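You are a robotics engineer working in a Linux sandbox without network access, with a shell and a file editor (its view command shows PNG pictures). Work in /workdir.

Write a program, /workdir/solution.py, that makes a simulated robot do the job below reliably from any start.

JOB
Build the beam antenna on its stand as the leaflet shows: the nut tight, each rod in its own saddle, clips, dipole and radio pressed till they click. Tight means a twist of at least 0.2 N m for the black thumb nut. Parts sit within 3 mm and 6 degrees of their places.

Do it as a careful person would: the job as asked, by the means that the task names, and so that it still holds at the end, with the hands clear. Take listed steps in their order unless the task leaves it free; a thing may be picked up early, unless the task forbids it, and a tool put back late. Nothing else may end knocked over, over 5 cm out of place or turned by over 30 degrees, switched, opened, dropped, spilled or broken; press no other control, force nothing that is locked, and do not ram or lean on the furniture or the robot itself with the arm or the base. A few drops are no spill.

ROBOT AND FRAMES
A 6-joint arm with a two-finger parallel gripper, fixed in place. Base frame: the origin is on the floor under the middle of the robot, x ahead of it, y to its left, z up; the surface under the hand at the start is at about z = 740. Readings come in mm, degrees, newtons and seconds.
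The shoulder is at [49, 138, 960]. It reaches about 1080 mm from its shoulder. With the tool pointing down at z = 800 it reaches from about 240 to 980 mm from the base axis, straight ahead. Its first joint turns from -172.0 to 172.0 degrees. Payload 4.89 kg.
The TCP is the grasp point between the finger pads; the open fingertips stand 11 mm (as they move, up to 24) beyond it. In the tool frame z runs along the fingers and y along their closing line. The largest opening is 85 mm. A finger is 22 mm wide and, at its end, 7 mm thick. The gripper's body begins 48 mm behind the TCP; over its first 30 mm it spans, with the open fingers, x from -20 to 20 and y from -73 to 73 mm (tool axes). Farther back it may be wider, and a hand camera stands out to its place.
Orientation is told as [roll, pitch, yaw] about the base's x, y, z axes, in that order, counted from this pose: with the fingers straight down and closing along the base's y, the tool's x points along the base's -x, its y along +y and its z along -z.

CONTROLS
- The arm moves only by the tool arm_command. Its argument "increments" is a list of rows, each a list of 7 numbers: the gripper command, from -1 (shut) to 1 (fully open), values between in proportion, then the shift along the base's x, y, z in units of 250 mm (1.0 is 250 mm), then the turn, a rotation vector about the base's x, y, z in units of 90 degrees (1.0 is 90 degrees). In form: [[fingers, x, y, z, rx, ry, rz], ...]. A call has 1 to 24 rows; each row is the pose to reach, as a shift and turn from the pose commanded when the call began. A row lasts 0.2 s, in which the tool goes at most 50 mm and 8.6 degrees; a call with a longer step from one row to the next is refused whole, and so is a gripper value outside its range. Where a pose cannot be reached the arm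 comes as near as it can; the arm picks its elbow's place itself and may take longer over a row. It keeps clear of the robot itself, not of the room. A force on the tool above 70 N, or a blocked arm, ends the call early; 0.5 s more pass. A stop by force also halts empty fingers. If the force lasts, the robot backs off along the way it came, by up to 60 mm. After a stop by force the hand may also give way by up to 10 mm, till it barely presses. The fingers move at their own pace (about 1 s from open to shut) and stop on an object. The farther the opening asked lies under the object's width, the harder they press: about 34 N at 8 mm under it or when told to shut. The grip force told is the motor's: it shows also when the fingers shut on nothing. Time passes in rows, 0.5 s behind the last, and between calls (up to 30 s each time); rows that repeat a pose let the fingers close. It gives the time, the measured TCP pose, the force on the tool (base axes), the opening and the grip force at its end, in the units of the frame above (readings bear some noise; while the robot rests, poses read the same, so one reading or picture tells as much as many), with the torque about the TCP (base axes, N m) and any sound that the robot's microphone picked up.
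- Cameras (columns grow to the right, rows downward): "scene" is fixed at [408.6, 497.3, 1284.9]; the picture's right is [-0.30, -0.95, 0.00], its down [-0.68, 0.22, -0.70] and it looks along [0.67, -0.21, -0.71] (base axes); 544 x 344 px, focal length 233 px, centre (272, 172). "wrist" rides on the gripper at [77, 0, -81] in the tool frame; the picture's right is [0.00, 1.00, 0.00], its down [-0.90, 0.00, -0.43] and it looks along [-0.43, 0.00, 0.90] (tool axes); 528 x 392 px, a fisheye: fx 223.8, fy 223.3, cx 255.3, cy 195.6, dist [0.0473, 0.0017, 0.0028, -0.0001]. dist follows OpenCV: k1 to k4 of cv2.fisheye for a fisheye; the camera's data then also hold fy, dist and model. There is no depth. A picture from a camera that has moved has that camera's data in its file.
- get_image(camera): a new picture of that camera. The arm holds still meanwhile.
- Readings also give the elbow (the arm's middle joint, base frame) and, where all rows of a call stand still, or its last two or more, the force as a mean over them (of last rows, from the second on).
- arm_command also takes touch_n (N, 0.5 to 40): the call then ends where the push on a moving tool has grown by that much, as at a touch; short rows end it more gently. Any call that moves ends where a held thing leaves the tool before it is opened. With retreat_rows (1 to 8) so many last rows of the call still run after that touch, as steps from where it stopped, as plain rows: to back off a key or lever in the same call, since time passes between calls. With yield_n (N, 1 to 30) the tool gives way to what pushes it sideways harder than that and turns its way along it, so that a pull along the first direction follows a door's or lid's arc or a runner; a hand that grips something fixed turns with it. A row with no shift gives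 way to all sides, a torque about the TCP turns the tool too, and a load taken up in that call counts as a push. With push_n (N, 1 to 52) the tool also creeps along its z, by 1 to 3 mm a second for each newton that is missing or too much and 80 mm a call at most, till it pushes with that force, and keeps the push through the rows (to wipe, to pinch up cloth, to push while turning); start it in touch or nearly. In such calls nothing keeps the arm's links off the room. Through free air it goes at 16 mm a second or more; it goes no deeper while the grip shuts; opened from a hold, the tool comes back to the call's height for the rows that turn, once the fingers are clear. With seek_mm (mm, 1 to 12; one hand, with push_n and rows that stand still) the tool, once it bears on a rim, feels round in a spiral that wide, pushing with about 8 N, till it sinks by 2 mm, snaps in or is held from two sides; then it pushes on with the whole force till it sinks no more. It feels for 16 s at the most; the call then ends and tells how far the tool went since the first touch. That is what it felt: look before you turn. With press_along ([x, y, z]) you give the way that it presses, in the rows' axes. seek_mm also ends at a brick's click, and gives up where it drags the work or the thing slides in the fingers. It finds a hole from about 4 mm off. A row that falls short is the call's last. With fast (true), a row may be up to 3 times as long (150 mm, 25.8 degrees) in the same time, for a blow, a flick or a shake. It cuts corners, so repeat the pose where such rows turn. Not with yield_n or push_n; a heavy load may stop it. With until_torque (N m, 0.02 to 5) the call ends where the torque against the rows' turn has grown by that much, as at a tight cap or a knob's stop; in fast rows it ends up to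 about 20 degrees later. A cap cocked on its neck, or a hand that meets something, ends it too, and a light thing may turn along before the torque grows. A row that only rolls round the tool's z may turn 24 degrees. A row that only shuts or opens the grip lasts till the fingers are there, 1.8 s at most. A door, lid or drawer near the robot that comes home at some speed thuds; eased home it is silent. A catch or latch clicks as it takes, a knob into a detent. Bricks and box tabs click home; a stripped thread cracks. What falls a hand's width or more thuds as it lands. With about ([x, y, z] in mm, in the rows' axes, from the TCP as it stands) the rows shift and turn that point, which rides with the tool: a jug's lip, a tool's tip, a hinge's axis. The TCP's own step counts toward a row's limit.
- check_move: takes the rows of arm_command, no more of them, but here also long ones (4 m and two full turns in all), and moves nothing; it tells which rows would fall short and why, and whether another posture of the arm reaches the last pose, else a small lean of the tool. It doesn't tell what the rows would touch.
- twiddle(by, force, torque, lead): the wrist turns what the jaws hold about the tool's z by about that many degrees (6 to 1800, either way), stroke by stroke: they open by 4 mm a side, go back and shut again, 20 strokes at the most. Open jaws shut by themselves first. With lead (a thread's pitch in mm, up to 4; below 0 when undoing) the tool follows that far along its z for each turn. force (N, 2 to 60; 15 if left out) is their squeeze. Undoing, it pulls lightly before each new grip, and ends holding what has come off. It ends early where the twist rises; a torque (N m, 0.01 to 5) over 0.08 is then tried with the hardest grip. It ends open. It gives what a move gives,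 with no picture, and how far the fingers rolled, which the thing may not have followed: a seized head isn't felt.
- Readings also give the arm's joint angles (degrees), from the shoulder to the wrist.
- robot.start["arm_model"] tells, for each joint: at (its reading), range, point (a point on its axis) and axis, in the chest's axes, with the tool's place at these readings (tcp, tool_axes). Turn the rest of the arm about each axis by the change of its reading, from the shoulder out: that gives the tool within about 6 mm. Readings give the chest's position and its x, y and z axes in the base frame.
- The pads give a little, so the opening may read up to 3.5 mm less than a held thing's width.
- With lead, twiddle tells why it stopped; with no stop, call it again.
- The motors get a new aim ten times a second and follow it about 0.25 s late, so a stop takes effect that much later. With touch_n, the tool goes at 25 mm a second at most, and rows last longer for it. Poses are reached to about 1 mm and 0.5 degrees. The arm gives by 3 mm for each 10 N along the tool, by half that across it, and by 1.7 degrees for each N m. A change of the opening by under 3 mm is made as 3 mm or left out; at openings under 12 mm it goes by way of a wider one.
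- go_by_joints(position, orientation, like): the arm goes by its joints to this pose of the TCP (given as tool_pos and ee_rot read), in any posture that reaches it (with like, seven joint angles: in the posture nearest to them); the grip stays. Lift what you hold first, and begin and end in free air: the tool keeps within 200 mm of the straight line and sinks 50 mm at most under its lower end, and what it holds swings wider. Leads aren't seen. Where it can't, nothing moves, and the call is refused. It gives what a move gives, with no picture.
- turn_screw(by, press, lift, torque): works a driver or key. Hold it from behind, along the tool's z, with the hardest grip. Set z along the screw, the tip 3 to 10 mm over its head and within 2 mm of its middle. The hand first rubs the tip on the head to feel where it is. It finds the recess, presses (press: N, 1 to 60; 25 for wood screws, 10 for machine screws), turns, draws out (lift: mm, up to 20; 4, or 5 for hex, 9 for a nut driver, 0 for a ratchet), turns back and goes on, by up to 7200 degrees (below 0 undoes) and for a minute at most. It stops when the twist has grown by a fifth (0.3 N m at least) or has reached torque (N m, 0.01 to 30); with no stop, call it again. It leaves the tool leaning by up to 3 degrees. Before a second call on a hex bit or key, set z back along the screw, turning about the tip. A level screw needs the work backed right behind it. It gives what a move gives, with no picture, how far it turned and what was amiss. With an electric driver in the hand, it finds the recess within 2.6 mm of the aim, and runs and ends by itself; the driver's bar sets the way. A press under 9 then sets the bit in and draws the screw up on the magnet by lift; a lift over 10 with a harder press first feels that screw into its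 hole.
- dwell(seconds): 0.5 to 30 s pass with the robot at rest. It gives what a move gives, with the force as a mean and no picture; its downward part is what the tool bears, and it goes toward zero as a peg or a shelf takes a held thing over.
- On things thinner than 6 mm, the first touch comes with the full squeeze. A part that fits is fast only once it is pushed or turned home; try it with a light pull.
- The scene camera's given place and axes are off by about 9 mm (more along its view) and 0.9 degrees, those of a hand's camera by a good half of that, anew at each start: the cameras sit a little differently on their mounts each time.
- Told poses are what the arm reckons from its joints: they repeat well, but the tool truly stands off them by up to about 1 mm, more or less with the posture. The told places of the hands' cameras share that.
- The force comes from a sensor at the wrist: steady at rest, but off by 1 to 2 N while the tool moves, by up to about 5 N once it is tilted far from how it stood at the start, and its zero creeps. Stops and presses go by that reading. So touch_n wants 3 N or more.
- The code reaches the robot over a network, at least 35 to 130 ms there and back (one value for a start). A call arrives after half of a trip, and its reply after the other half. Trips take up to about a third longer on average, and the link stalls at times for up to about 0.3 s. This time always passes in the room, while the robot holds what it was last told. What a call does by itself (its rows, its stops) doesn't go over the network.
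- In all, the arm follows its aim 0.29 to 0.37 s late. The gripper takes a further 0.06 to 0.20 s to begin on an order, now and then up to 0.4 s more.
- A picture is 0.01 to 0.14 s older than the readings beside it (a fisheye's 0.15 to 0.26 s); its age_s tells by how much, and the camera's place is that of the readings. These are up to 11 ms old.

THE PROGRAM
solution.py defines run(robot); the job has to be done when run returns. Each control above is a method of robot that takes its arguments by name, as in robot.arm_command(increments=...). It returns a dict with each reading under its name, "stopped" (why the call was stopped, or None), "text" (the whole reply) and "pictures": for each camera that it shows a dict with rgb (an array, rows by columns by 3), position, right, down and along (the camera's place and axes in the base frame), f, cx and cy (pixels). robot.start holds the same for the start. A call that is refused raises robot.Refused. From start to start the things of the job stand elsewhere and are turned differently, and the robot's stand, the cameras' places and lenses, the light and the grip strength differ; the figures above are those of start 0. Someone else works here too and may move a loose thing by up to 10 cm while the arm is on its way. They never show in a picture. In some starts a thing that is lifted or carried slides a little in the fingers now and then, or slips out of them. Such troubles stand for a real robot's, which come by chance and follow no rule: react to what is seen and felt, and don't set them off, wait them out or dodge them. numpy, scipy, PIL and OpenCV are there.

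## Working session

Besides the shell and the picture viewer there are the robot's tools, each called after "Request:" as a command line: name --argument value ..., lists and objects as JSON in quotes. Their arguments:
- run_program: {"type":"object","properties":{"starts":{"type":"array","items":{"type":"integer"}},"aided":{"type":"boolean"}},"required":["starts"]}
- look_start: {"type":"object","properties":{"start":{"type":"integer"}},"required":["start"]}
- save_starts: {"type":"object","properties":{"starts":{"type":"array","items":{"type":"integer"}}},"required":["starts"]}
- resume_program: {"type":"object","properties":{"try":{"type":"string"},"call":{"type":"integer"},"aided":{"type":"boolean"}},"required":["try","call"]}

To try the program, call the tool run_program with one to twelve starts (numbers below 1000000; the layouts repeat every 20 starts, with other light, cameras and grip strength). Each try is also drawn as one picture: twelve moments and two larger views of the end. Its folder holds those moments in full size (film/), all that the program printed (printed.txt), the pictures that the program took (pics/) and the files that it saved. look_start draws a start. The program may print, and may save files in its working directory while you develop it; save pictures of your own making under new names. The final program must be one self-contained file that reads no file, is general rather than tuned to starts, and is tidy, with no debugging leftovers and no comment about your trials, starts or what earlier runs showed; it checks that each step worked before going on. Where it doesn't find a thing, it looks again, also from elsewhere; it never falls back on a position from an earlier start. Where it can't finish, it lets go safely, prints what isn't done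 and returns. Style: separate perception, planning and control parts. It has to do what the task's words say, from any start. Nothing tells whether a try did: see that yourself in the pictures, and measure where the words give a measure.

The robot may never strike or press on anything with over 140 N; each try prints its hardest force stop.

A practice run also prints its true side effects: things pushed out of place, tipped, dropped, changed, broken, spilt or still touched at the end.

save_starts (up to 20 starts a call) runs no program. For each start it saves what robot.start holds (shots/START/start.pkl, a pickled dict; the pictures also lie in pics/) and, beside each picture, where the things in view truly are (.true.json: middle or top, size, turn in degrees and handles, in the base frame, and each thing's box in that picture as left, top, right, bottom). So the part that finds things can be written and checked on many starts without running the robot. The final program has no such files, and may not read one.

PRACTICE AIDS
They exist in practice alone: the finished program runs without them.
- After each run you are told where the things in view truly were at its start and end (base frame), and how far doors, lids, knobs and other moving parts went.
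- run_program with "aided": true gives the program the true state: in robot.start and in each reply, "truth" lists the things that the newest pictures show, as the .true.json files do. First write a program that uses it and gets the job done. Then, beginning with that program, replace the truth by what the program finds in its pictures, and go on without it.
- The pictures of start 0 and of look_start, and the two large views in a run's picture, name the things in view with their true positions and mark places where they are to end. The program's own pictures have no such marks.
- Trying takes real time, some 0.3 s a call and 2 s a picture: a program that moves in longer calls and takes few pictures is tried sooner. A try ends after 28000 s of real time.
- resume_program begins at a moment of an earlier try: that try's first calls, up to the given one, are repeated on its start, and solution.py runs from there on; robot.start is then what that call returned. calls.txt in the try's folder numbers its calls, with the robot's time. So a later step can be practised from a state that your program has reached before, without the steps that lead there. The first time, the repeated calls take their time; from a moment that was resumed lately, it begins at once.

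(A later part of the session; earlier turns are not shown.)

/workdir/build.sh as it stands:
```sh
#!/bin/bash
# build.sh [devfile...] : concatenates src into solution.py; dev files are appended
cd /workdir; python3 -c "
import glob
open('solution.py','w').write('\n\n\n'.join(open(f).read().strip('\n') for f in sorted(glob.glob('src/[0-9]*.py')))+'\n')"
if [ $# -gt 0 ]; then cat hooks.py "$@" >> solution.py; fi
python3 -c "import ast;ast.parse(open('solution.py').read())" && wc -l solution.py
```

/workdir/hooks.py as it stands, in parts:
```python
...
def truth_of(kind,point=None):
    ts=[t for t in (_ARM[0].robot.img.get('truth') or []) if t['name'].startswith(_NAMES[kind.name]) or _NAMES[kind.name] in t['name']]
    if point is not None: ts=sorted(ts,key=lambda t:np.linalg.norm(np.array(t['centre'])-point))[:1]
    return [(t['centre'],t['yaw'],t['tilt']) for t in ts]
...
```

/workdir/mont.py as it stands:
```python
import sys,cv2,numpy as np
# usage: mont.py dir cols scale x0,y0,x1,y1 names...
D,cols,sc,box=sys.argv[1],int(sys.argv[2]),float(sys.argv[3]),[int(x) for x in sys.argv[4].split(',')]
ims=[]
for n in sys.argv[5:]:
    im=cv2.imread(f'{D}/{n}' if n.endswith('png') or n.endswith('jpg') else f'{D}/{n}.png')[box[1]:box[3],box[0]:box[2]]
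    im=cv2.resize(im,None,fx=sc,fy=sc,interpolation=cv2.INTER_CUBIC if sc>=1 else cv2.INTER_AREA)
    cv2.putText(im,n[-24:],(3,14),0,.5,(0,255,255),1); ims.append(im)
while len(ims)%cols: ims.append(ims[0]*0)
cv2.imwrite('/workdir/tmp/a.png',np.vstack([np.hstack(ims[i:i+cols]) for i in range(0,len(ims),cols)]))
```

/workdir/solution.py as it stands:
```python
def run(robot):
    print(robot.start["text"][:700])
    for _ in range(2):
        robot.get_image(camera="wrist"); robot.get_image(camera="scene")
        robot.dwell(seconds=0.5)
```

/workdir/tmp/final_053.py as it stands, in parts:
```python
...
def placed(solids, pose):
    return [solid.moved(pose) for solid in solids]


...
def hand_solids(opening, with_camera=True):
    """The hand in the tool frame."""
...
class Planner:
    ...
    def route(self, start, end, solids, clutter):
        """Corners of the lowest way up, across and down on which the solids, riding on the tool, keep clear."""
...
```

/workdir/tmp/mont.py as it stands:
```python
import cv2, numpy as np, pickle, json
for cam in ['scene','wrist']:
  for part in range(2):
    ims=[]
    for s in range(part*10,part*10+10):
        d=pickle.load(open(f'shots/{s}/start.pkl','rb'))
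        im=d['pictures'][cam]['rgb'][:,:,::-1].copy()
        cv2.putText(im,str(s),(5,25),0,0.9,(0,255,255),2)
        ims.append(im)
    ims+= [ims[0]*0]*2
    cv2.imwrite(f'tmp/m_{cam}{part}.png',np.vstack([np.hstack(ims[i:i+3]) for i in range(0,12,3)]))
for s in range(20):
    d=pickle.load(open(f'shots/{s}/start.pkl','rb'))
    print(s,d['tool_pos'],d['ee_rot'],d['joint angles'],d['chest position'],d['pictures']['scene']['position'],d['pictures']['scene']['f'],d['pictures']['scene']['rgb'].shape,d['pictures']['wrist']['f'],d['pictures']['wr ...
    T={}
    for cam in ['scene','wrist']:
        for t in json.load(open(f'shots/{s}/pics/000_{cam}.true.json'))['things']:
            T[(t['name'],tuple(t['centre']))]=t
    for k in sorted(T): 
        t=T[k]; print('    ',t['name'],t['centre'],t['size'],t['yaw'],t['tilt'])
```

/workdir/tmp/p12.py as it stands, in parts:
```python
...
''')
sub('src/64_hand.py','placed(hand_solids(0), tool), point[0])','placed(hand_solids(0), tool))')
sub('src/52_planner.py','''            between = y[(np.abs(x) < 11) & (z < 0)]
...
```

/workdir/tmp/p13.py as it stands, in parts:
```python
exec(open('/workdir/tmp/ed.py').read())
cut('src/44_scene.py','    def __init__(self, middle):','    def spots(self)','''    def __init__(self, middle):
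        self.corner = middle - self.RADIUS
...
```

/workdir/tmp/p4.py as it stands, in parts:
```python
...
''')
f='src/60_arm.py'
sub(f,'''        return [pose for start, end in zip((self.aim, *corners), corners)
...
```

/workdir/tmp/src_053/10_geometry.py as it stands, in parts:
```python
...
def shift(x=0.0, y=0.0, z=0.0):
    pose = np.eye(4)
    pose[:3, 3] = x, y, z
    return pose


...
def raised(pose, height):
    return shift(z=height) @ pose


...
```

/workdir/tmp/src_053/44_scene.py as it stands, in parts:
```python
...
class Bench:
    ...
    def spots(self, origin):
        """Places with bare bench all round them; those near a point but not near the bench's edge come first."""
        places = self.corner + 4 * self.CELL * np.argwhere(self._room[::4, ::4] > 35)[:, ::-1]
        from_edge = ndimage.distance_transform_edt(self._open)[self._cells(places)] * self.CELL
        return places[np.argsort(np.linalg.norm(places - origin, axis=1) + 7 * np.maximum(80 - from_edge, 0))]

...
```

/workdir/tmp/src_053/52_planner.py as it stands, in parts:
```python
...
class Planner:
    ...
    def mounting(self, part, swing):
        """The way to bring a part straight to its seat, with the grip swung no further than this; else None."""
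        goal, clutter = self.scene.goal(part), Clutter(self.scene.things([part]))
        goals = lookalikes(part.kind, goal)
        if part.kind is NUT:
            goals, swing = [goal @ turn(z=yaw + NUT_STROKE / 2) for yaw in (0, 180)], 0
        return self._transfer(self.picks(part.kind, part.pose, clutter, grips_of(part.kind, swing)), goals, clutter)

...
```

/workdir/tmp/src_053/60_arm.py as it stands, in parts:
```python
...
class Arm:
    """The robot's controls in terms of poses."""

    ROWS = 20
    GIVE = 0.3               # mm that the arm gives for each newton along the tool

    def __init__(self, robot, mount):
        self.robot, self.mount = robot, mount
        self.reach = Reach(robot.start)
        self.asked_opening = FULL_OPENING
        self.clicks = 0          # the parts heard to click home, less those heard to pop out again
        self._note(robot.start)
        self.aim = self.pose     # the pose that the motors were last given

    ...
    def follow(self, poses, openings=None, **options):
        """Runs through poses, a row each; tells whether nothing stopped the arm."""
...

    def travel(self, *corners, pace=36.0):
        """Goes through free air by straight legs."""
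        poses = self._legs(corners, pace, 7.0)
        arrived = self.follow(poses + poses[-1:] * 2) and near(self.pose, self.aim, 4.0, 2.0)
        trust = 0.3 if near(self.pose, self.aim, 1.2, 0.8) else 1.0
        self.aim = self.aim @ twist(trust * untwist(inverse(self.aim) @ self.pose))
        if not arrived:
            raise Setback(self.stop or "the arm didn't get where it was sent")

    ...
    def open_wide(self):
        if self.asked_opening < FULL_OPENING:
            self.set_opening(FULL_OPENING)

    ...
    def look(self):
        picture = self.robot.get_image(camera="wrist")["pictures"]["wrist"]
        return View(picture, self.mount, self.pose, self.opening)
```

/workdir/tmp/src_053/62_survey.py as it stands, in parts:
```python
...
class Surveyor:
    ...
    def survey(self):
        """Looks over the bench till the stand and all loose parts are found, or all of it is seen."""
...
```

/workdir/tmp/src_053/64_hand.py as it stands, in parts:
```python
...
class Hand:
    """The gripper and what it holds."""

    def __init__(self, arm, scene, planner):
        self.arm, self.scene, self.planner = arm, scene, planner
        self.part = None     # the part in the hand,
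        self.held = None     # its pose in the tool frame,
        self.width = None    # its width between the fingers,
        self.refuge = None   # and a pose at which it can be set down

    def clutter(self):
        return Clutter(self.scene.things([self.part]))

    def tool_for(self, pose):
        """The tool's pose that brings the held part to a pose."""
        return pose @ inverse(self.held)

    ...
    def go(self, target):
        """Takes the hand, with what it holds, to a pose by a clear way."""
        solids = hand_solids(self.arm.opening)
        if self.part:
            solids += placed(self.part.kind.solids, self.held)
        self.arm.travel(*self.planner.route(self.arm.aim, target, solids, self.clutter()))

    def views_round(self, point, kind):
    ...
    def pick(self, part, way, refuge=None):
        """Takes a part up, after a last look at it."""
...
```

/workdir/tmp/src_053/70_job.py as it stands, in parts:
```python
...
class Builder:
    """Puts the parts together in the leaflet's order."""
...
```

```bash
cd /workdir && cat > tmp/roll.py <<'EOF'
def run(robot):
    b=Builder(robot); arm,hand,sc=b.arm,b.hand,b.scene
    b.surveyor.survey()
    rods=[p for p in sc.parts if p.kind in RODS.values()]
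    rods.sort(key=lambda p:p.pose[1,3])
    for part,pace in zip(rods,(36,24,16,12,8)):
        way=b.planner.mounting(part,0)
        hand.pick(part,way)
        goal=way.goal.copy(); goal[:3,3]=(590,130,BENCH_Z+60)
        hand.go(raised(hand.tool_for(goal),0))
        start=raised(shift(0,-60,0)@arm.aim,-20); arm.travel(shift(0,-60,0)@arm.aim,start)
        n=10; ps=[shift(0,-pace*(k+1),0)@start for k in range(6)]
        arm.follow(ps,[arm.asked_opening]*2+[hand.width+10]*4)
        at=arm.pose[:3,3].round(); part.pose=None; hand.part=None
        arm.travel(raised(arm.aim,250)); robot.dwell(seconds=4); arm.open_wide(); arm.look()
        print(pace,part.kind.name,'from',start[:3,3].round(),'hand stopped',at,truth_of(part.kind))
EOF
./build.sh tmp/roll.py
```

```text
2367 solution.py
```

Request:
run_program --starts '[404]' --aided true

```text
start 404: the program ran to its end; ended at 193 s after 85 calls; force stops 0; side effects: none; picture: runs/055_start404/film.png
truly, at the start (base frame, mm): antenna boom middle [841.0, 379.0, 755.0], turned -102.0 degrees; red antenna rod middle [626.0, 173.0, 759.0], turned -116.0 degrees; yellow antenna rod middle [673.0, 271.0, 759.0], turned -116.0 degrees; green antenna rod middle [611.0, 141.0, 759.0], turned -116.0 degrees; blue antenna rod middle [657.0, 238.0, 759.0], turned -116.0 degrees; purple antenna rod middle [642.0, 206.0, 759.0], turned -116.0 degrees; black thumb nut middle [706.0, 469.0, 747.0], turned -39.0 degrees; orange rod clip middle [543.0, 535.0, 747.0], turned -66.0 degrees; orange rod clip middle [578.0, 377.0, 747.0], turned -99.0 degrees; orange rod clip middle [637.0, 470.0, 747.0], turned -85.0 degrees; orange rod clip middle [544.0, 440.0, 747.0], turned -106.0 degrees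; orange rod clip middle [513.0, 328.0, 747.0], turned -92.0 degrees; white dipole block middle [773.0, 36.0, 750.0], turned 9.0 degrees; teal link radio middle [910.0, 91.0, 773.0], turned -84.0 degrees; rod rest middle [642.0, 205.0, 750.0], turned -116.0 degrees; teal cell middle [805.0, -298.0, 755.0], turned -90.0 degrees
truly, at the end (base frame, mm): antenna boom middle [841.0, 379.0, 755.0], turned -102.0 degrees; red antenna rod middle [588.0, -5.0, 746.0], turned 84.0 degrees; yellow antenna rod middle [568.0, 78.0, 750.0], turned 101.0 degrees; green antenna rod middle [590.0, -29.0, 746.0], turned 86.0 degrees; blue antenna rod middle [599.0, 44.0, 753.0], turned 52.0 degrees; purple antenna rod middle [592.0, 46.0, 746.0], turned 103.0 degrees; black thumb nut middle [706.0, 469.0, 747.0], turned -39.0 degrees; orange rod clip middle [543.0, 535.0, 747.0], turned -66.0 degrees; orange rod clip middle [578.0, 377.0, 747.0], turned -99.0 degrees; orange rod clip middle [637.0, 470.0, 747.0], turned -85.0 degrees; orange rod clip middle [544.0, 440.0, 747.0], turned -106.0 degrees; orange rod clip middle [513.0, 328.0, 747.0], turned -92.0 degrees; white dipole block middle [773.0, 36.0, 750.0], turned 9.0 degrees; teal link radio middle [910.0, 91.0, 773.0], turned -84.0 degrees; rod rest middle [642.0, 206.0, 750.0], turned -116.0 degrees; plug stand middle [910.0, 91.0, 748.0], turned -84.0 degrees
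36 green rod from [566.  70. 801.] hand stopped [ 566. -146.  802.] [([591.0, -5.0, 746.0], -88.0, 90)]
24 red rod from [567.  70. 801.] hand stopped [567. -74. 801.] [([589.0, 25.0, 746.0], -89.0, 90)]
16 purple rod from [567.  70. 801.] hand stopped [567. -26. 800.] [([591.0, 49.0, 746.0], 103.0, 90)]
12 blue rod from [614.  70. 801.] hand stopped [614.  -2. 801.] [([599.0, 42.0, 751.0], 52.0, 83)]
8 yellow rod from [614.  70. 800.] hand stopped [614.  22. 800.] [([568.0, 78.0, 750.0], 101.0, 84)]
```

```bash
cd /workdir && ls runs/054_start404/pics | tail -20; ls runs/054_start404/film; python3 mont.py runs/054_start404/pics 2 1.25 0,0,528,344 $(ls runs/054_start404/pics/*.png | tail -4 | xargs -n1 basename)
```

```text
069_wrist.json
069_wrist.png
070_scene.json
070_scene.png
072_wrist.json
072_wrist.png
073_scene.json
073_scene.png
00_0s.png
01_11s.png
02_17s.png
03_30s.png
04_60s.png
05_66s.png
06_78s.png
07_83s.png
08_95s.png
09_110s.png
10_110s.png
11_112s.png
```

View /workdir/tmp/a.png

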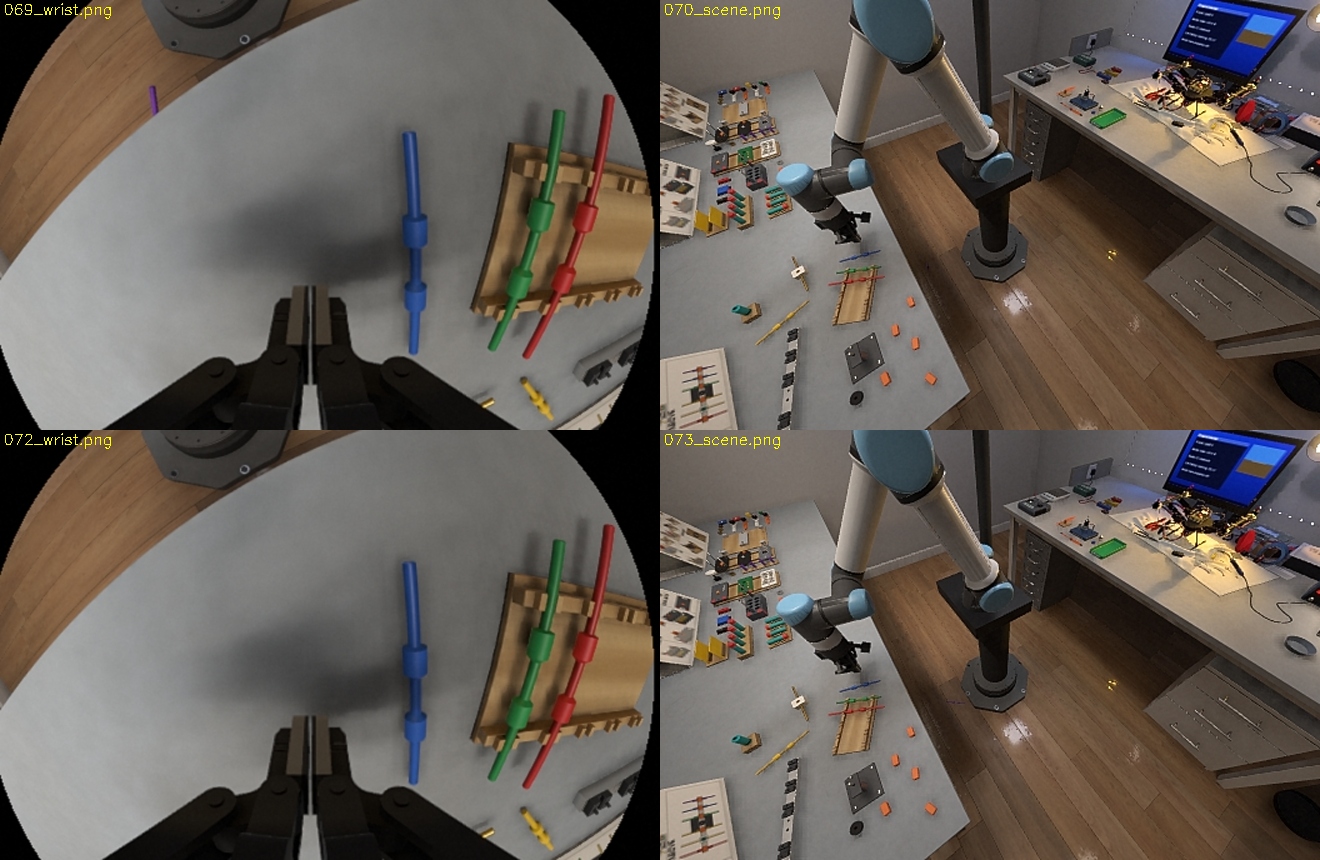

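```bash
cd /workdir && cat > tmp/re1.py <<'EOF'
import numpy as np
STEP=14; G=2.0
def run(robot):
    p=np.array(robot.start['tool_pos']); print(p,robot.start['width'])
    g=2*G/85-1
    goal=np.array([583.4,31.4,p[2]+12]); up=np.array([0,0,12.])
    n=int(np.linalg.norm(goal-p-up)/STEP)+1
    rows=[up]+[up+(goal-p-up)*(k+1)/n for k in range(n)]+[goal-p-[0,0,20]]*3
    r=robot.arm_command(increments=[[g,*(x/250).tolist(),0,0,0] for x in rows])
    print(r['stopped'] and r['stopped'][:60],r['tool_pos'],r['width'],r['time'])
    for _ in range(3):
        im=robot.get_image(camera='wrist')
        print([(t['centre'],t['yaw'],t['tilt']) for t in im.get('truth',[]) if 'purple' in t['name']])
        r=robot.dwell(seconds=0.5)
EOF
cp tmp/re1.py solution.py
```

```text
(no output)
```

Request:
resume_program --try "053_start404" --call 50 --aided true

```text
start 404: the program ran to its end; ended at 113 s after 7 calls; force stops 0; side effects: none; picture: runs/056_start404/film.png
truly, at the start (base frame, mm): antenna boom middle [841.0, 379.0, 755.0], turned -102.0 degrees; red antenna rod middle [626.0, 173.0, 759.0], turned -116.0 degrees; yellow antenna rod middle [673.0, 271.0, 759.0], turned -116.0 degrees; green antenna rod middle [611.0, 141.0, 759.0], turned -116.0 degrees; blue antenna rod middle [657.0, 238.0, 759.0], turned -116.0 degrees; purple antenna rod middle [642.0, 206.0, 759.0], turned -116.0 degrees; black thumb nut middle [706.0, 469.0, 747.0], turned -39.0 degrees; orange rod clip middle [543.0, 535.0, 747.0], turned -66.0 degrees; orange rod clip middle [578.0, 377.0, 747.0], turned -99.0 degrees; orange rod clip middle [637.0, 470.0, 747.0], turned -85.0 degrees; orange rod clip middle [544.0, 440.0, 747.0], turned -106.0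 degrees; orange rod clip middle [513.0, 328.0, 747.0], turned -92.0 degrees; white dipole block middle [773.0, 36.0, 750.0], turned 9.0 degrees; teal link radio middle [910.0, 91.0, 773.0], turned -84.0 degrees; rod rest middle [642.0, 205.0, 750.0], turned -116.0 degrees; teal cell middle [805.0, -298.0, 755.0], turned -90.0 degrees
truly, at the end (base frame, mm): antenna boom middle [841.0, 379.0, 755.0], turned -102.0 degrees; red antenna rod middle [626.0, 174.0, 759.0], turned -116.0 degrees; yellow antenna rod middle [834.0, 170.0, 746.0], turned -71.0 degrees; green antenna rod middle [611.0, 141.0, 759.0], turned -116.0 degrees; blue antenna rod middle [594.0, 74.0, 746.0], turned -116.0 degrees; purple antenna rod middle [592.0, 95.0, 746.0], turned -116.0 degrees; black thumb nut middle [706.0, 469.0, 747.0], turned -39.0 degrees; orange rod clip middle [543.0, 535.0, 747.0], turned -66.0 degrees; orange rod clip middle [578.0, 377.0, 747.0], turned -99.0 degrees; orange rod clip middle [637.0, 470.0, 747.0], turned -85.0 degrees; orange rod clip middle [544.0, 440.0, 747.0], turned -106.0 degrees; orange rod clip middle [513.0, 328.0, 747.0], turned -92.0 degrees; white dipole block middle [773.0, 36.0, 750.0], turned 9.0 degrees; teal link radio middle [910.0, 91.0, 773.0], turned -84.0 degrees; rod rest middle [642.0, 206.0, 750.0], turned -116.0 degrees; plug stand middle [910.0, 91.0, 748.0], turned -84.0 degrees
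[663.4 195.1 796.5] 12.1
stopped in row 13: the held thing left the tool; the command [598.9, 62.2, 808.4] 1.2 109.6
[([592.0, 95.0, 746.0], -116.0, 90)]
[([592.0, 95.0, 746.0], -116.0, 90)]
[([592.0, 95.0, 746.0], -116.0, 90)]
```

```bash
cd /workdir && sed -e 's/STEP=14/STEP=36/' tmp/re1.py > solution.py
```

```text
(no output)
```

Request:
resume_program --try "053_start404" --call 50 --aided true

```text
start 404: the program ran to its end; ended at 112 s after 7 calls; force stops 0; side effects: none; picture: runs/057_start404/film.png
truly, at the start (base frame, mm): antenna boom middle [841.0, 379.0, 755.0], turned -102.0 degrees; red antenna rod middle [626.0, 173.0, 759.0], turned -116.0 degrees; yellow antenna rod middle [673.0, 271.0, 759.0], turned -116.0 degrees; green antenna rod middle [611.0, 141.0, 759.0], turned -116.0 degrees; blue antenna rod middle [657.0, 238.0, 759.0], turned -116.0 degrees; purple antenna rod middle [642.0, 206.0, 759.0], turned -116.0 degrees; black thumb nut middle [706.0, 469.0, 747.0], turned -39.0 degrees; orange rod clip middle [543.0, 535.0, 747.0], turned -66.0 degrees; orange rod clip middle [578.0, 377.0, 747.0], turned -99.0 degrees; orange rod clip middle [637.0, 470.0, 747.0], turned -85.0 degrees; orange rod clip middle [544.0, 440.0, 747.0], turned -106.0 degrees; orange rod clip middle [513.0, 328.0, 747.0], turned -92.0 degrees; white dipole block middle [773.0, 36.0, 750.0], turned 9.0 degrees; teal link radio middle [910.0, 91.0, 773.0], turned -84.0 degrees; rod rest middle [642.0, 205.0, 750.0], turned -116.0 degrees; teal cell middle [805.0, -298.0, 755.0], turned -90.0 degrees
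truly, at the end (base frame, mm): antenna boom middle [841.0, 379.0, 755.0], turned -102.0 degrees; red antenna rod middle [626.0, 174.0, 759.0], turned -116.0 degrees; yellow antenna rod middle [834.0, 170.0, 746.0], turned -71.0 degrees; green antenna rod middle [611.0, 141.0, 759.0], turned -116.0 degrees; blue antenna rod middle [595.0, 75.0, 746.0], turned -113.0 degrees; purple antenna rod middle [559.0, 45.0, 746.0], turned -122.0 degrees; black thumb nut middle [706.0, 469.0, 747.0], turned -39.0 degrees; orange rod clip middle [543.0, 535.0, 747.0], turned -66.0 degrees; orange rod clip middle [578.0, 377.0, 747.0], turned -99.0 degrees; orange rod clip middle [637.0, 470.0, 747.0], turned -85.0 degrees; orange rod clip middle [544.0, 440.0, 747.0], turned -106.0 degrees; orange rod clip middle [513.0, 328.0, 747.0], turned -92.0 degrees; white dipole block middle [773.0, 36.0, 750.0], turned 9.0 degrees; teal link radio middle [910.0, 91.0, 773.0], turned -84.0 degrees; rod rest middle [642.0, 206.0, 750.0], turned -116.0 degrees; plug stand middle [910.0, 91.0, 748.0], turned -84.0 degrees
[663.4 195.1 796.5] 12.1
stopped in row 9: the held thing left the tool; the commande [583.5, 30.7, 790.0] 1.2 108.7
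[([559.0, 45.0, 746.0], -122.0, 90)]
[([559.0, 45.0, 746.0], -122.0, 90)]
[([559.0, 45.0, 746.0], -122.0, 90)]
```

```bash
cd /workdir && cat > tmp/re1.py <<'EOF'
import numpy as np
G=2.0; H=0
def run(robot):
    p=np.array(robot.start['tool_pos'])
    g=2*G/85-1
    rows=[np.array([0,0,H*(k+1)/3]) for k in range(3)]
    r=robot.arm_command(increments=[[g,*(x/250).tolist(),0,0,0] for x in rows]) if 0 else None
    goal=np.array([620,20,p[2]+H]); n=6
    rows=[(goal-p)*(k+1)/n for k in range(n)]; rows+=[rows[-1]]*14
    r=robot.arm_command(increments=[[g,*(x/250).tolist(),0,0,0] for x in rows])
    print(r['stopped'] and r['stopped'][:60],r['tool_pos'],r['width'],r['gripper_force'],r['time'])
    for _ in range(3):
        im=robot.get_image(camera='wrist')
        print([(t['centre'],t['yaw'],t['tilt']) for t in im.get('truth',[]) if 'purple' in t['name']])
        r=robot.dwell(seconds=0.5)
EOF
cp tmp/re1.py solution.py
```

```text
(no output)
```

Request:
resume_program --try "053_start404" --call 50 --aided true

```text
start 404: the program ran to its end; ended at 112 s after 7 calls; force stops 0; side effects: none; picture: runs/058_start404/film.png
truly, at the start (base frame, mm): antenna boom middle [841.0, 379.0, 755.0], turned -102.0 degrees; red antenna rod middle [626.0, 173.0, 759.0], turned -116.0 degrees; yellow antenna rod middle [673.0, 271.0, 759.0], turned -116.0 degrees; green antenna rod middle [611.0, 141.0, 759.0], turned -116.0 degrees; blue antenna rod middle [657.0, 238.0, 759.0], turned -116.0 degrees; purple antenna rod middle [642.0, 206.0, 759.0], turned -116.0 degrees; black thumb nut middle [706.0, 469.0, 747.0], turned -39.0 degrees; orange rod clip middle [543.0, 535.0, 747.0], turned -66.0 degrees; orange rod clip middle [578.0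, 377.0, 747.0], turned -99.0 degrees; orange rod clip middle [637.0, 470.0, 747.0], turned -85.0 degrees; orange rod clip middle [544.0, 440.0, 747.0], turned -106.0 degrees; orange rod clip middle [513.0, 328.0, 747.0], turned -92.0 degrees; white dipole block middle [773.0, 36.0, 750.0], turned 9.0 degrees; teal link radio middle [910.0, 91.0, 773.0], turned -84.0 degrees; rod rest middle [642.0, 205.0, 750.0], turned -116.0 degrees; teal cell middle [805.0, -298.0, 755.0], turned -90.0 degrees
truly, at the end (base frame, mm): antenna boom middle [841.0, 379.0, 755.0], turned -102.0 degrees; red antenna rod middle [626.0, 174.0, 759.0], turned -116.0 degrees; yellow antenna rod middle [834.0, 170.0, 746.0], turned -71.0 degrees; green antenna rod middle [611.0, 141.0, 759.0], turned -116.0 degrees; blue antenna rod middle [593.0, 72.0, 746.0], turned -115.0 degrees; purple antenna rod middle [612.0, 69.0, 754.0], turned -173.0 degrees; black thumb nut middle [706.0, 469.0, 747.0], turned -39.0 degrees; orange rod clip middle [543.0, 535.0, 747.0], turned -66.0 degrees; orange rod clip middle [578.0, 377.0, 747.0], turned -99.0 degrees; orange rod clip middle [637.0, 470.0, 747.0], turned -85.0 degrees; orange rod clip middle [544.0, 440.0, 747.0], turned -106.0 degrees; orange rod clip middle [513.0, 328.0, 747.0], turned -92.0 degrees; white dipole block middle [773.0, 36.0, 750.0], turned 9.0 degrees; teal link radio middle [910.0, 91.0, 773.0], turned -84.0 degrees; rod rest middle [642.0, 206.0, 750.0], turned -116.0 degrees; plug stand middle [910.0, 91.0, 748.0], turned -84.0 degrees
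stopped in row 8: the held thing left the tool; the commande [620.3, 20.4, 796.3] 1.2 0.2 108.4
[([612.0, 69.0, 754.0], -173.0, 100)]
[([612.0, 69.0, 754.0], -173.0, 100)]
[([612.0, 69.0, 754.0], -173.0, 100)]
```

```bash
cd /workdir && sed -e 's/G=2.0/G=7.5/' tmp/re1.py > solution.py
```

```text
(no output)
```

Request:
resume_program --try "053_start404" --call 50 --aided true

```text
start 404: the program ran to its end; ended at 112 s after 7 calls; force stops 0; side effects: none; picture: runs/059_start404/film.png
truly, at the start (base frame, mm): antenna boom middle [841.0, 379.0, 755.0], turned -102.0 degrees; red antenna rod middle [626.0, 173.0, 759.0], turned -116.0 degrees; yellow antenna rod middle [673.0, 271.0, 759.0], turned -116.0 degrees; green antenna rod middle [611.0, 141.0, 759.0], turned -116.0 degrees; blue antenna rod middle [657.0, 238.0, 759.0], turned -116.0 degrees; purple antenna rod middle [642.0, 206.0, 759.0], turned -116.0 degrees; black thumb nut middle [706.0, 469.0, 747.0], turned -39.0 degrees; orange rod clip middle [543.0, 535.0, 747.0], turned -66.0 degrees; orange rod clip middle [578.0, 377.0, 747.0], turned -99.0 degrees; orange rod clip middle [637.0, 470.0, 747.0], turned -85.0 degrees; orange rod clip middle [544.0, 440.0, 747.0], turned -106.0 degrees; orange rod clip middle [513.0, 328.0, 747.0], turned -92.0 degrees; white dipole block middle [773.0, 36.0, 750.0], turned 9.0 degrees; teal link radio middle [910.0, 91.0, 773.0], turned -84.0 degrees; rod rest middle [642.0, 205.0, 750.0], turned -116.0 degrees; teal cell middle [805.0, -298.0, 755.0], turned -90.0 degrees
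truly, at the end (base frame, mm): antenna boom middle [841.0, 379.0, 755.0], turned -102.0 degrees; red antenna rod middle [626.0, 174.0, 759.0], turned -116.0 degrees; yellow antenna rod middle [834.0, 170.0, 746.0], turned -71.0 degrees; green antenna rod middle [611.0, 141.0, 759.0], turned -116.0 degrees; blue antenna rod middle [514.0, -65.0, 746.0], turned -120.0 degrees; purple antenna rod middle [629.0, 93.0, 746.0], turned -125.0 degrees; black thumb nut middle [706.0, 469.0, 747.0], turned -39.0 degrees; orange rod clip middle [543.0, 535.0, 747.0], turned -66.0 degrees; orange rod clip middle [578.0, 377.0, 747.0], turned -99.0 degrees; orange rod clip middle [637.0, 470.0, 747.0], turned -85.0 degrees; orange rod clip middle [544.0, 440.0, 747.0], turned -106.0 degrees; orange rod clip middle [513.0, 328.0, 747.0], turned -92.0 degrees; white dipole block middle [773.0, 36.0, 750.0], turned 9.0 degrees; teal link radio middle [910.0, 91.0, 773.0], turned -84.0 degrees; rod rest middle [642.0, 206.0, 750.0], turned -116.0 degrees; plug stand middle [910.0, 91.0, 748.0], turned -84.0 degrees
stopped in row 8: the held thing left the tool; the commande [620.2, 19.2, 796.2] 8.1 0.1 108.5
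[([630.0, 95.0, 746.0], -125.0, 90)]
[([629.0, 93.0, 746.0], -125.0, 90)]
[([629.0, 93.0, 746.0], -125.0, 90)]
```

```bash
cd /workdir && python3 - <<'EOF'
import re
def sub(f,a,b):
    s=open(f).read(); assert s.count(a)==1,(f,a,s.count(a)); open(f,'w').write(s.replace(a,b))
sub('src/64_hand.py','''    """The gripper and what it holds."""

''','''    """The gripper and what it holds."""

    CARRY = 12.0             # mm a row: so slowly that a part which slips out isn't flung along the bench

''')
sub('src/64_hand.py','''        solids = hand_solids(self.arm.opening)
        if self.part:
            solids += placed(self.part.kind.solids, self.held)
        self.arm.travel(*self.planner.route(self.arm.aim, target, solids, self.clutter()))
''','''        solids, pace = hand_solids(self.arm.opening), Arm.PACE
        if self.part:
            solids, pace = solids + placed(self.part.kind.solids, self.held), self.CARRY
        self.arm.travel(*self.planner.route(self.arm.aim, target, solids, self.clutter()), pace=pace)
''')
sub('src/60_arm.py','''    ROWS = 20
''','''    ROWS = 20
    PACE = 36.0              # mm a row
''')
sub('src/60_arm.py','def travel(self, *corners, pace=36.0):','def travel(self, *corners, pace=PACE):')
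sub('src/44_scene.py','7 * np.maximum(80 - from_edge, 0)','5 * np.maximum(115 - from_edge, 0)')
EOF
./build.sh; sed -n 1,75p src/44_scene.py; ls tmp/*.py | tr '\n' ' '
```

```text
2267 solution.py
# ----------------------------------------------------------------------------
# Perception: what is known about the bench.
# ----------------------------------------------------------------------------

KIT_RADIUS = 620.0           # what lies further from the stand is more likely a piece of another kit


@dataclass(eq=False)
class Part:
    kind: Kind
    seat: np.ndarray         # its place on the boom
    pose: np.ndarray = None  # None while its place isn't known
    mounted: bool = False    # it sits on its seat,
    fast: bool = False       # and is pressed or screwed home
    tumbled: bool = False    # it may have come to lie in any way
    lost_at: np.ndarray = None

    def lose(self, last_pose, tumbled=True):
        self.pose, self.mounted, self.fast = None, False, False
        self.lost_at, self.tumbled = last_pose[:2, 3], tumbled


def lookalikes(kind, pose):
    """The poses in which a part looks just the same."""
    period = kind.period or 30
    return [pose @ turn(z=yaw) for yaw in np.arange(0, 360, period)]


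class Bench:
    """A map of where the bench has been seen bare."""

    CELL = 4.0
    RADIUS = 700.0

    def __init__(self, middle):
        self.corner = middle - self.RADIUS
        self.bare, self.used = np.zeros((2, *[1 + int(2 * self.RADIUS / self.CELL)] * 2), bool)
        self._room = self._open = self._bounds = None

    def add(self, overviews, things):
        votes = np.array([Plan(view, self.corner + self.RADIUS, self.RADIUS, self.CELL).bare() for view in overviews])
        self.bare |= np.nansum(votes, axis=0) > 0.6 * np.maximum(np.isfinite(votes).sum(0), 1)
        self.used[self._cells(points_of(things))] = True
        patches = ndimage.label(ndimage.binary_opening(self.bare, iterations=3))[0]
        bench = patches == np.argmax(np.bincount(patches.ravel())[1:]) + 1
        self._room = ndimage.distance_transform_edt(bench) * self.CELL
        spread = ndimage.distance_transform_edt(~bench & ~self.used) * self.CELL < 80
        self._open = ndimage.distance_transform_edt(spread) * self.CELL >= 80
        self._bounds = self.area().min(0) + 20, self.area().max(0) - 20

    def _cells(self, points):
        cells = np.clip(np.rint((points[..., :2] - self.corner) / self.CELL).astype(int), 0, len(self.bare) - 1)
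        return cells[..., 1], cells[..., 0]

    def room(self, points):
        """How far points are from anything but bare bench."""
        return self._room[self._cells(points)]

    def spots(self, origin):
        """Places with bare bench all round them; those near a point but not near the bench's edge come first."""
        places = self.corner + 4 * self.CELL * np.argwhere(self._room[::4, ::4] > 35)[:, ::-1]
        from_edge = ndimage.distance_transform_edt(self._open)[self._cells(places)] * self.CELL
        return places[np.argsort(np.linalg.norm(places - origin, axis=1) + 5 * np.maximum(115 - from_edge, 0))]

    def area(self):
        """Places all over the bench."""
        return self.corner + self.CELL * np.argwhere(self._open)[:, ::-1]

    def under(self, points):
        """Which points have the bench under them, with no more than small things on it."""
        return self._open[self._cells(points)]

    def open_at(self, solids):
        """Whether solids keep clear of big things that stand on the bench and lean back, like the leaflet."""
        points = np.vstack([solid.skin(40) for solid in solids])
tmp/_state.py tmp/bare.py tmp/cams.py tmp/cand_053.py tmp/cfg.py tmp/d1.py tmp/d2.py tmp/d3.py tmp/d4.py tmp/d5.py tmp/d6.py tmp/drop.py tmp/e1.py tmp/e2.py tmp/e3.py tmp/ed.py tmp/final_028.py tmp/final_035.py tmp/final_039.py tmp/final_045.py tmp/final_053.py tmp/hand_rake.py tmp/lay.py tmp/leaf.py tmp/map.py tmp/mont.py tmp/none.py tmp/nutcheck.py tmp/p1.py tmp/p10.py tmp/p11.py tmp/p12.py tmp/p13.py tmp/p2.py tmp/p3.py tmp/p4.py tmp/p5.py tmp/p6.py tmp/p7.py tmp/p8.py tmp/p9.py tmp/peek.py tmp/plan_test.py tmp/planner_rake.py tmp/plot.py tmp/prof.py tmp/q0.py tmp/q1.py tmp/q10.py tmp/q11.py tmp/q12.py tmp/q13.py tmp/q14.py tmp/q2.py tmp/q3.py tmp/q4.py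 tmp/q5.py tmp/q6.py tmp/q7.py tmp/q8.py tmp/q9.py tmp/r1.py tmp/re1.py tmp/roll.py tmp/s.py tmp/s1.py tmp/s2.py tmp/s3.py tmp/s4.py tmp/s5.py tmp/s6.py tmp/s7.py tmp/st.py tmp/t1.py tmp/t10.py tmp/t2.py tmp/t3.py tmp/t4.py tmp/t5.py tmp/t6.py tmp/t7.py tmp/t8.py tmp/t9.py tmp/t_d.py tmp/t_e.py tmp/t_h2.py tmp/t_h3.py tmp/t_h4.py tmp/t_h5.py tmp/t_h6.py tmp/t_held.py tmp/t_s.py tmp/tilt.py tmp/vA.py tmp/vB.py tmp/vD.py tmp/vE.py tmp/x1.py tmp/x2.py tmp/x3.py tmp/x4.py tmp/x5.py tmp/y1.py tmp/y2.py tmp/z1.py tmp/z2.py tmp/z3.py 
```

```bash
cd /workdir && cat tmp/plan_test.py | head -40; (timeout 550 python3 tmp/plan_test.py 2>&1 | cut -c1-220 | tail -24)
```

```text
exec(open('/workdir/dev.py').read())
import time
LAY=pickle.load(open('tmp/lay.pkl','rb'))
def scene_of(s):
    L=LAY[s]; sc=Scene(); x,y=L['stand'][:2,3]; sc.stand=upright(round((x-20)/50)*50+20,round((y-40)/50)*50+40,740,-90)
    T=list(L['things'])
    for p in sc.parts:
        t=[t for t in T if t['name']==NAMES[p.kind.name]][0]; T.remove(t)
        p.pose=upright(*t['centre'][:2],740,t['yaw'])@shift(z=p.kind.heights[0])
    sc._note_fixtures(); ov=[]
    for k in (0,1):
        a,r=pickle.load(open(f'runs/00{5 if s<10 else 6}_start{s}/sv{k}.pkl','rb')); ov.append(View(r['pictures']['wrist'],Mount(),tp(a),85))
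    sc.bench=Bench(sc.stand[:2,3]); sc.bench.add(ov,sc.things())
    return sc
RE=Reach(pickle.load(open('shots/0/start.pkl','rb')))
def tl(w): return '' if H(w.goal@w.grip)[4]<1 else 't%.0f'%H(w.goal@w.grip)[4]
if __name__=='__main__':
  for s in map(int,sys.argv[1:]):
    t0=time.time(); sc=scene_of(s); out=[]; pl=Planner(RE,sc)
    for p in sc.parts:
        if not pl.shut_in(p): continue
        w=pl.parking(p,0)
        out.append(f'P:{p.kind.name[:4]}{tl(w)}>{distance(p.pose,w.goal):.0f}L{lean_of(w.goal):.0f}' if w else 'NOSPOT'); p.pose=w.goal if w else p.pose
    for p in sc.parts:
        w=pl.mounting(p,0) or pl.mounting(p,15)
        out.append(p.kind.name[:2]+('!!' if not w else tl(w)+('*' if w.pinch.cost else '')+('' if w.back==50 else 'B')))
        if p.kind in (CLIP,DIPOLE,RADIO) and pl.pushing(p,JOINTS[p.kind].snap_top) is None: out.append('NOPUSH')
        p.pose=sc.goal(p); p.mounted=True
    print(s,*out,'%.0fs'%(time.time()-t0),flush=True)
```

```bash
cd /workdir && nproc; (for g in "0 1 2 3 4" "5 6 7 8 9" "10 11 12 13 14" "15 16 17 18 19"; do timeout 550 python3 tmp/plan_test.py $g 2>&1 & done; wait) | cut -c1-220 | sort -n
```

```text
2
0 P:clip>382L0 P:dipo>224L0 bo nu re ye gr bl pu cl* cl cl* cl* cl* di ra 11s
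1 P:clip>232L0 P:clip>101L0 P:clip>410L0 P:clip>283L0 bo nu re ye gr bl pu cl* cl* cl cl* cl di ra 11s
2 P:yell>216L0 P:clip>79L0 P:dipo>245L0 bo* nu re ye gr bl pu cl* cl* cl* cl* cl di ra 11s
3 P:clip>267L0 P:clip>259L0 P:clip>145L0 P:clip>349L0 bo nu re ye gr bl pu cl cl cl cl cl di ra 12s
4 P:nut>80L0 P:yell>218L0 P:blue>218L0 P:purp>197L0 P:clip>282L0 P:clip>173L0 bo nu re ye gr bl pu cl* cl cl cl* cl* di ra 9s
5 P:clip>355L0 P:clip>247L0 P:clip>245L0 P:dipo>318L0 bo nu re ye gr bl pu cl* cl* cl* cl cl di ra 14s
6 P:clip>214L0 P:clip>252L0 P:clip>62L0 P:clip>172L0 bo nu re ye gr bl pu cl* cl* cl* cl* cl di ra 11s
7 P:clip>233L0 P:clip>204L0 P:clip>226L0 P:clip>229L0 P:dipo>179L0 bo nu re ye gr bl pu cl* cl cl cl* cl di ra 12s
8 P:yell>214L0 P:blue>237L0 P:clip>218L0 P:clip>489L0 P:clip>343L0 bo nu re ye gr bl pu cl cl cl cl* cl di ra 13s
9 P:nut>178L0 P:yell>261L0 P:clip>446L0 P:clip>382L0 bot15 nu ret15 ye gr bl pu clt15 cl cl cl* cl* di ra 6s
10 P:nut>85L0 P:clip>374L0 P:clip>56L0 P:clip>365L0 P:clip>130L0 P:dipo>282L0 bot15 nu re ye gr bl pu cl cl* cl cl cl* di ra 16s
11 P:nut>103L0 P:clip>103L0 P:clip>133L0 P:clip>234L0 P:clip>198L0 P:clip>308L0 bo nu re ye gr bl pu cl cl cl cl* cl* di ra 17s
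12 P:nut>121L0 P:clip>59L0 P:clip>392L0 P:clip>292L0 bo nu re ye gr bl pu cl* cl cl cl* cl di ra 13s
13 P:clip>396L0 P:clip>142L0 P:clip>326L0 bo nu re ye gr bl pu cl* cl cl cl cl* di ra 7s
14 P:yell>205L0 P:clip>304L0 P:clip>298L0 bo nu re ye gr bl pu cl cl* cl cl* cl* di ra 4s
15 P:clip>103L0 P:clip>162L0 P:clip>85L0 bo nu re ye gr bl pu cl cl cl cl cl* di ra 12s
16 P:clip>312L0 P:clip>162L0 P:clip>237L0 bo nu re ye gr bl pu cl* cl* cl cl* cl* di ra 11s
17 P:clip>112L0 P:clip>301L0 P:clip>77L0 bo nu re ye gr bl pu cl* cl* cl cl* cl* di ra 10s
18 P:clip>373L0 P:clip>435L0 bo nu re ye gr bl pu cl* cl cl cl cl* di ra 11s
19 P:clip>375L0 P:clip>125L0 P:dipo>316L0 bo nu re ye gr bl pu cl cl* cl cl cl* di ra 9s
```

```bash
cd /workdir && ./build.sh && cp solution.py tmp/cand_060.py
```

```text
2267 solution.py
```

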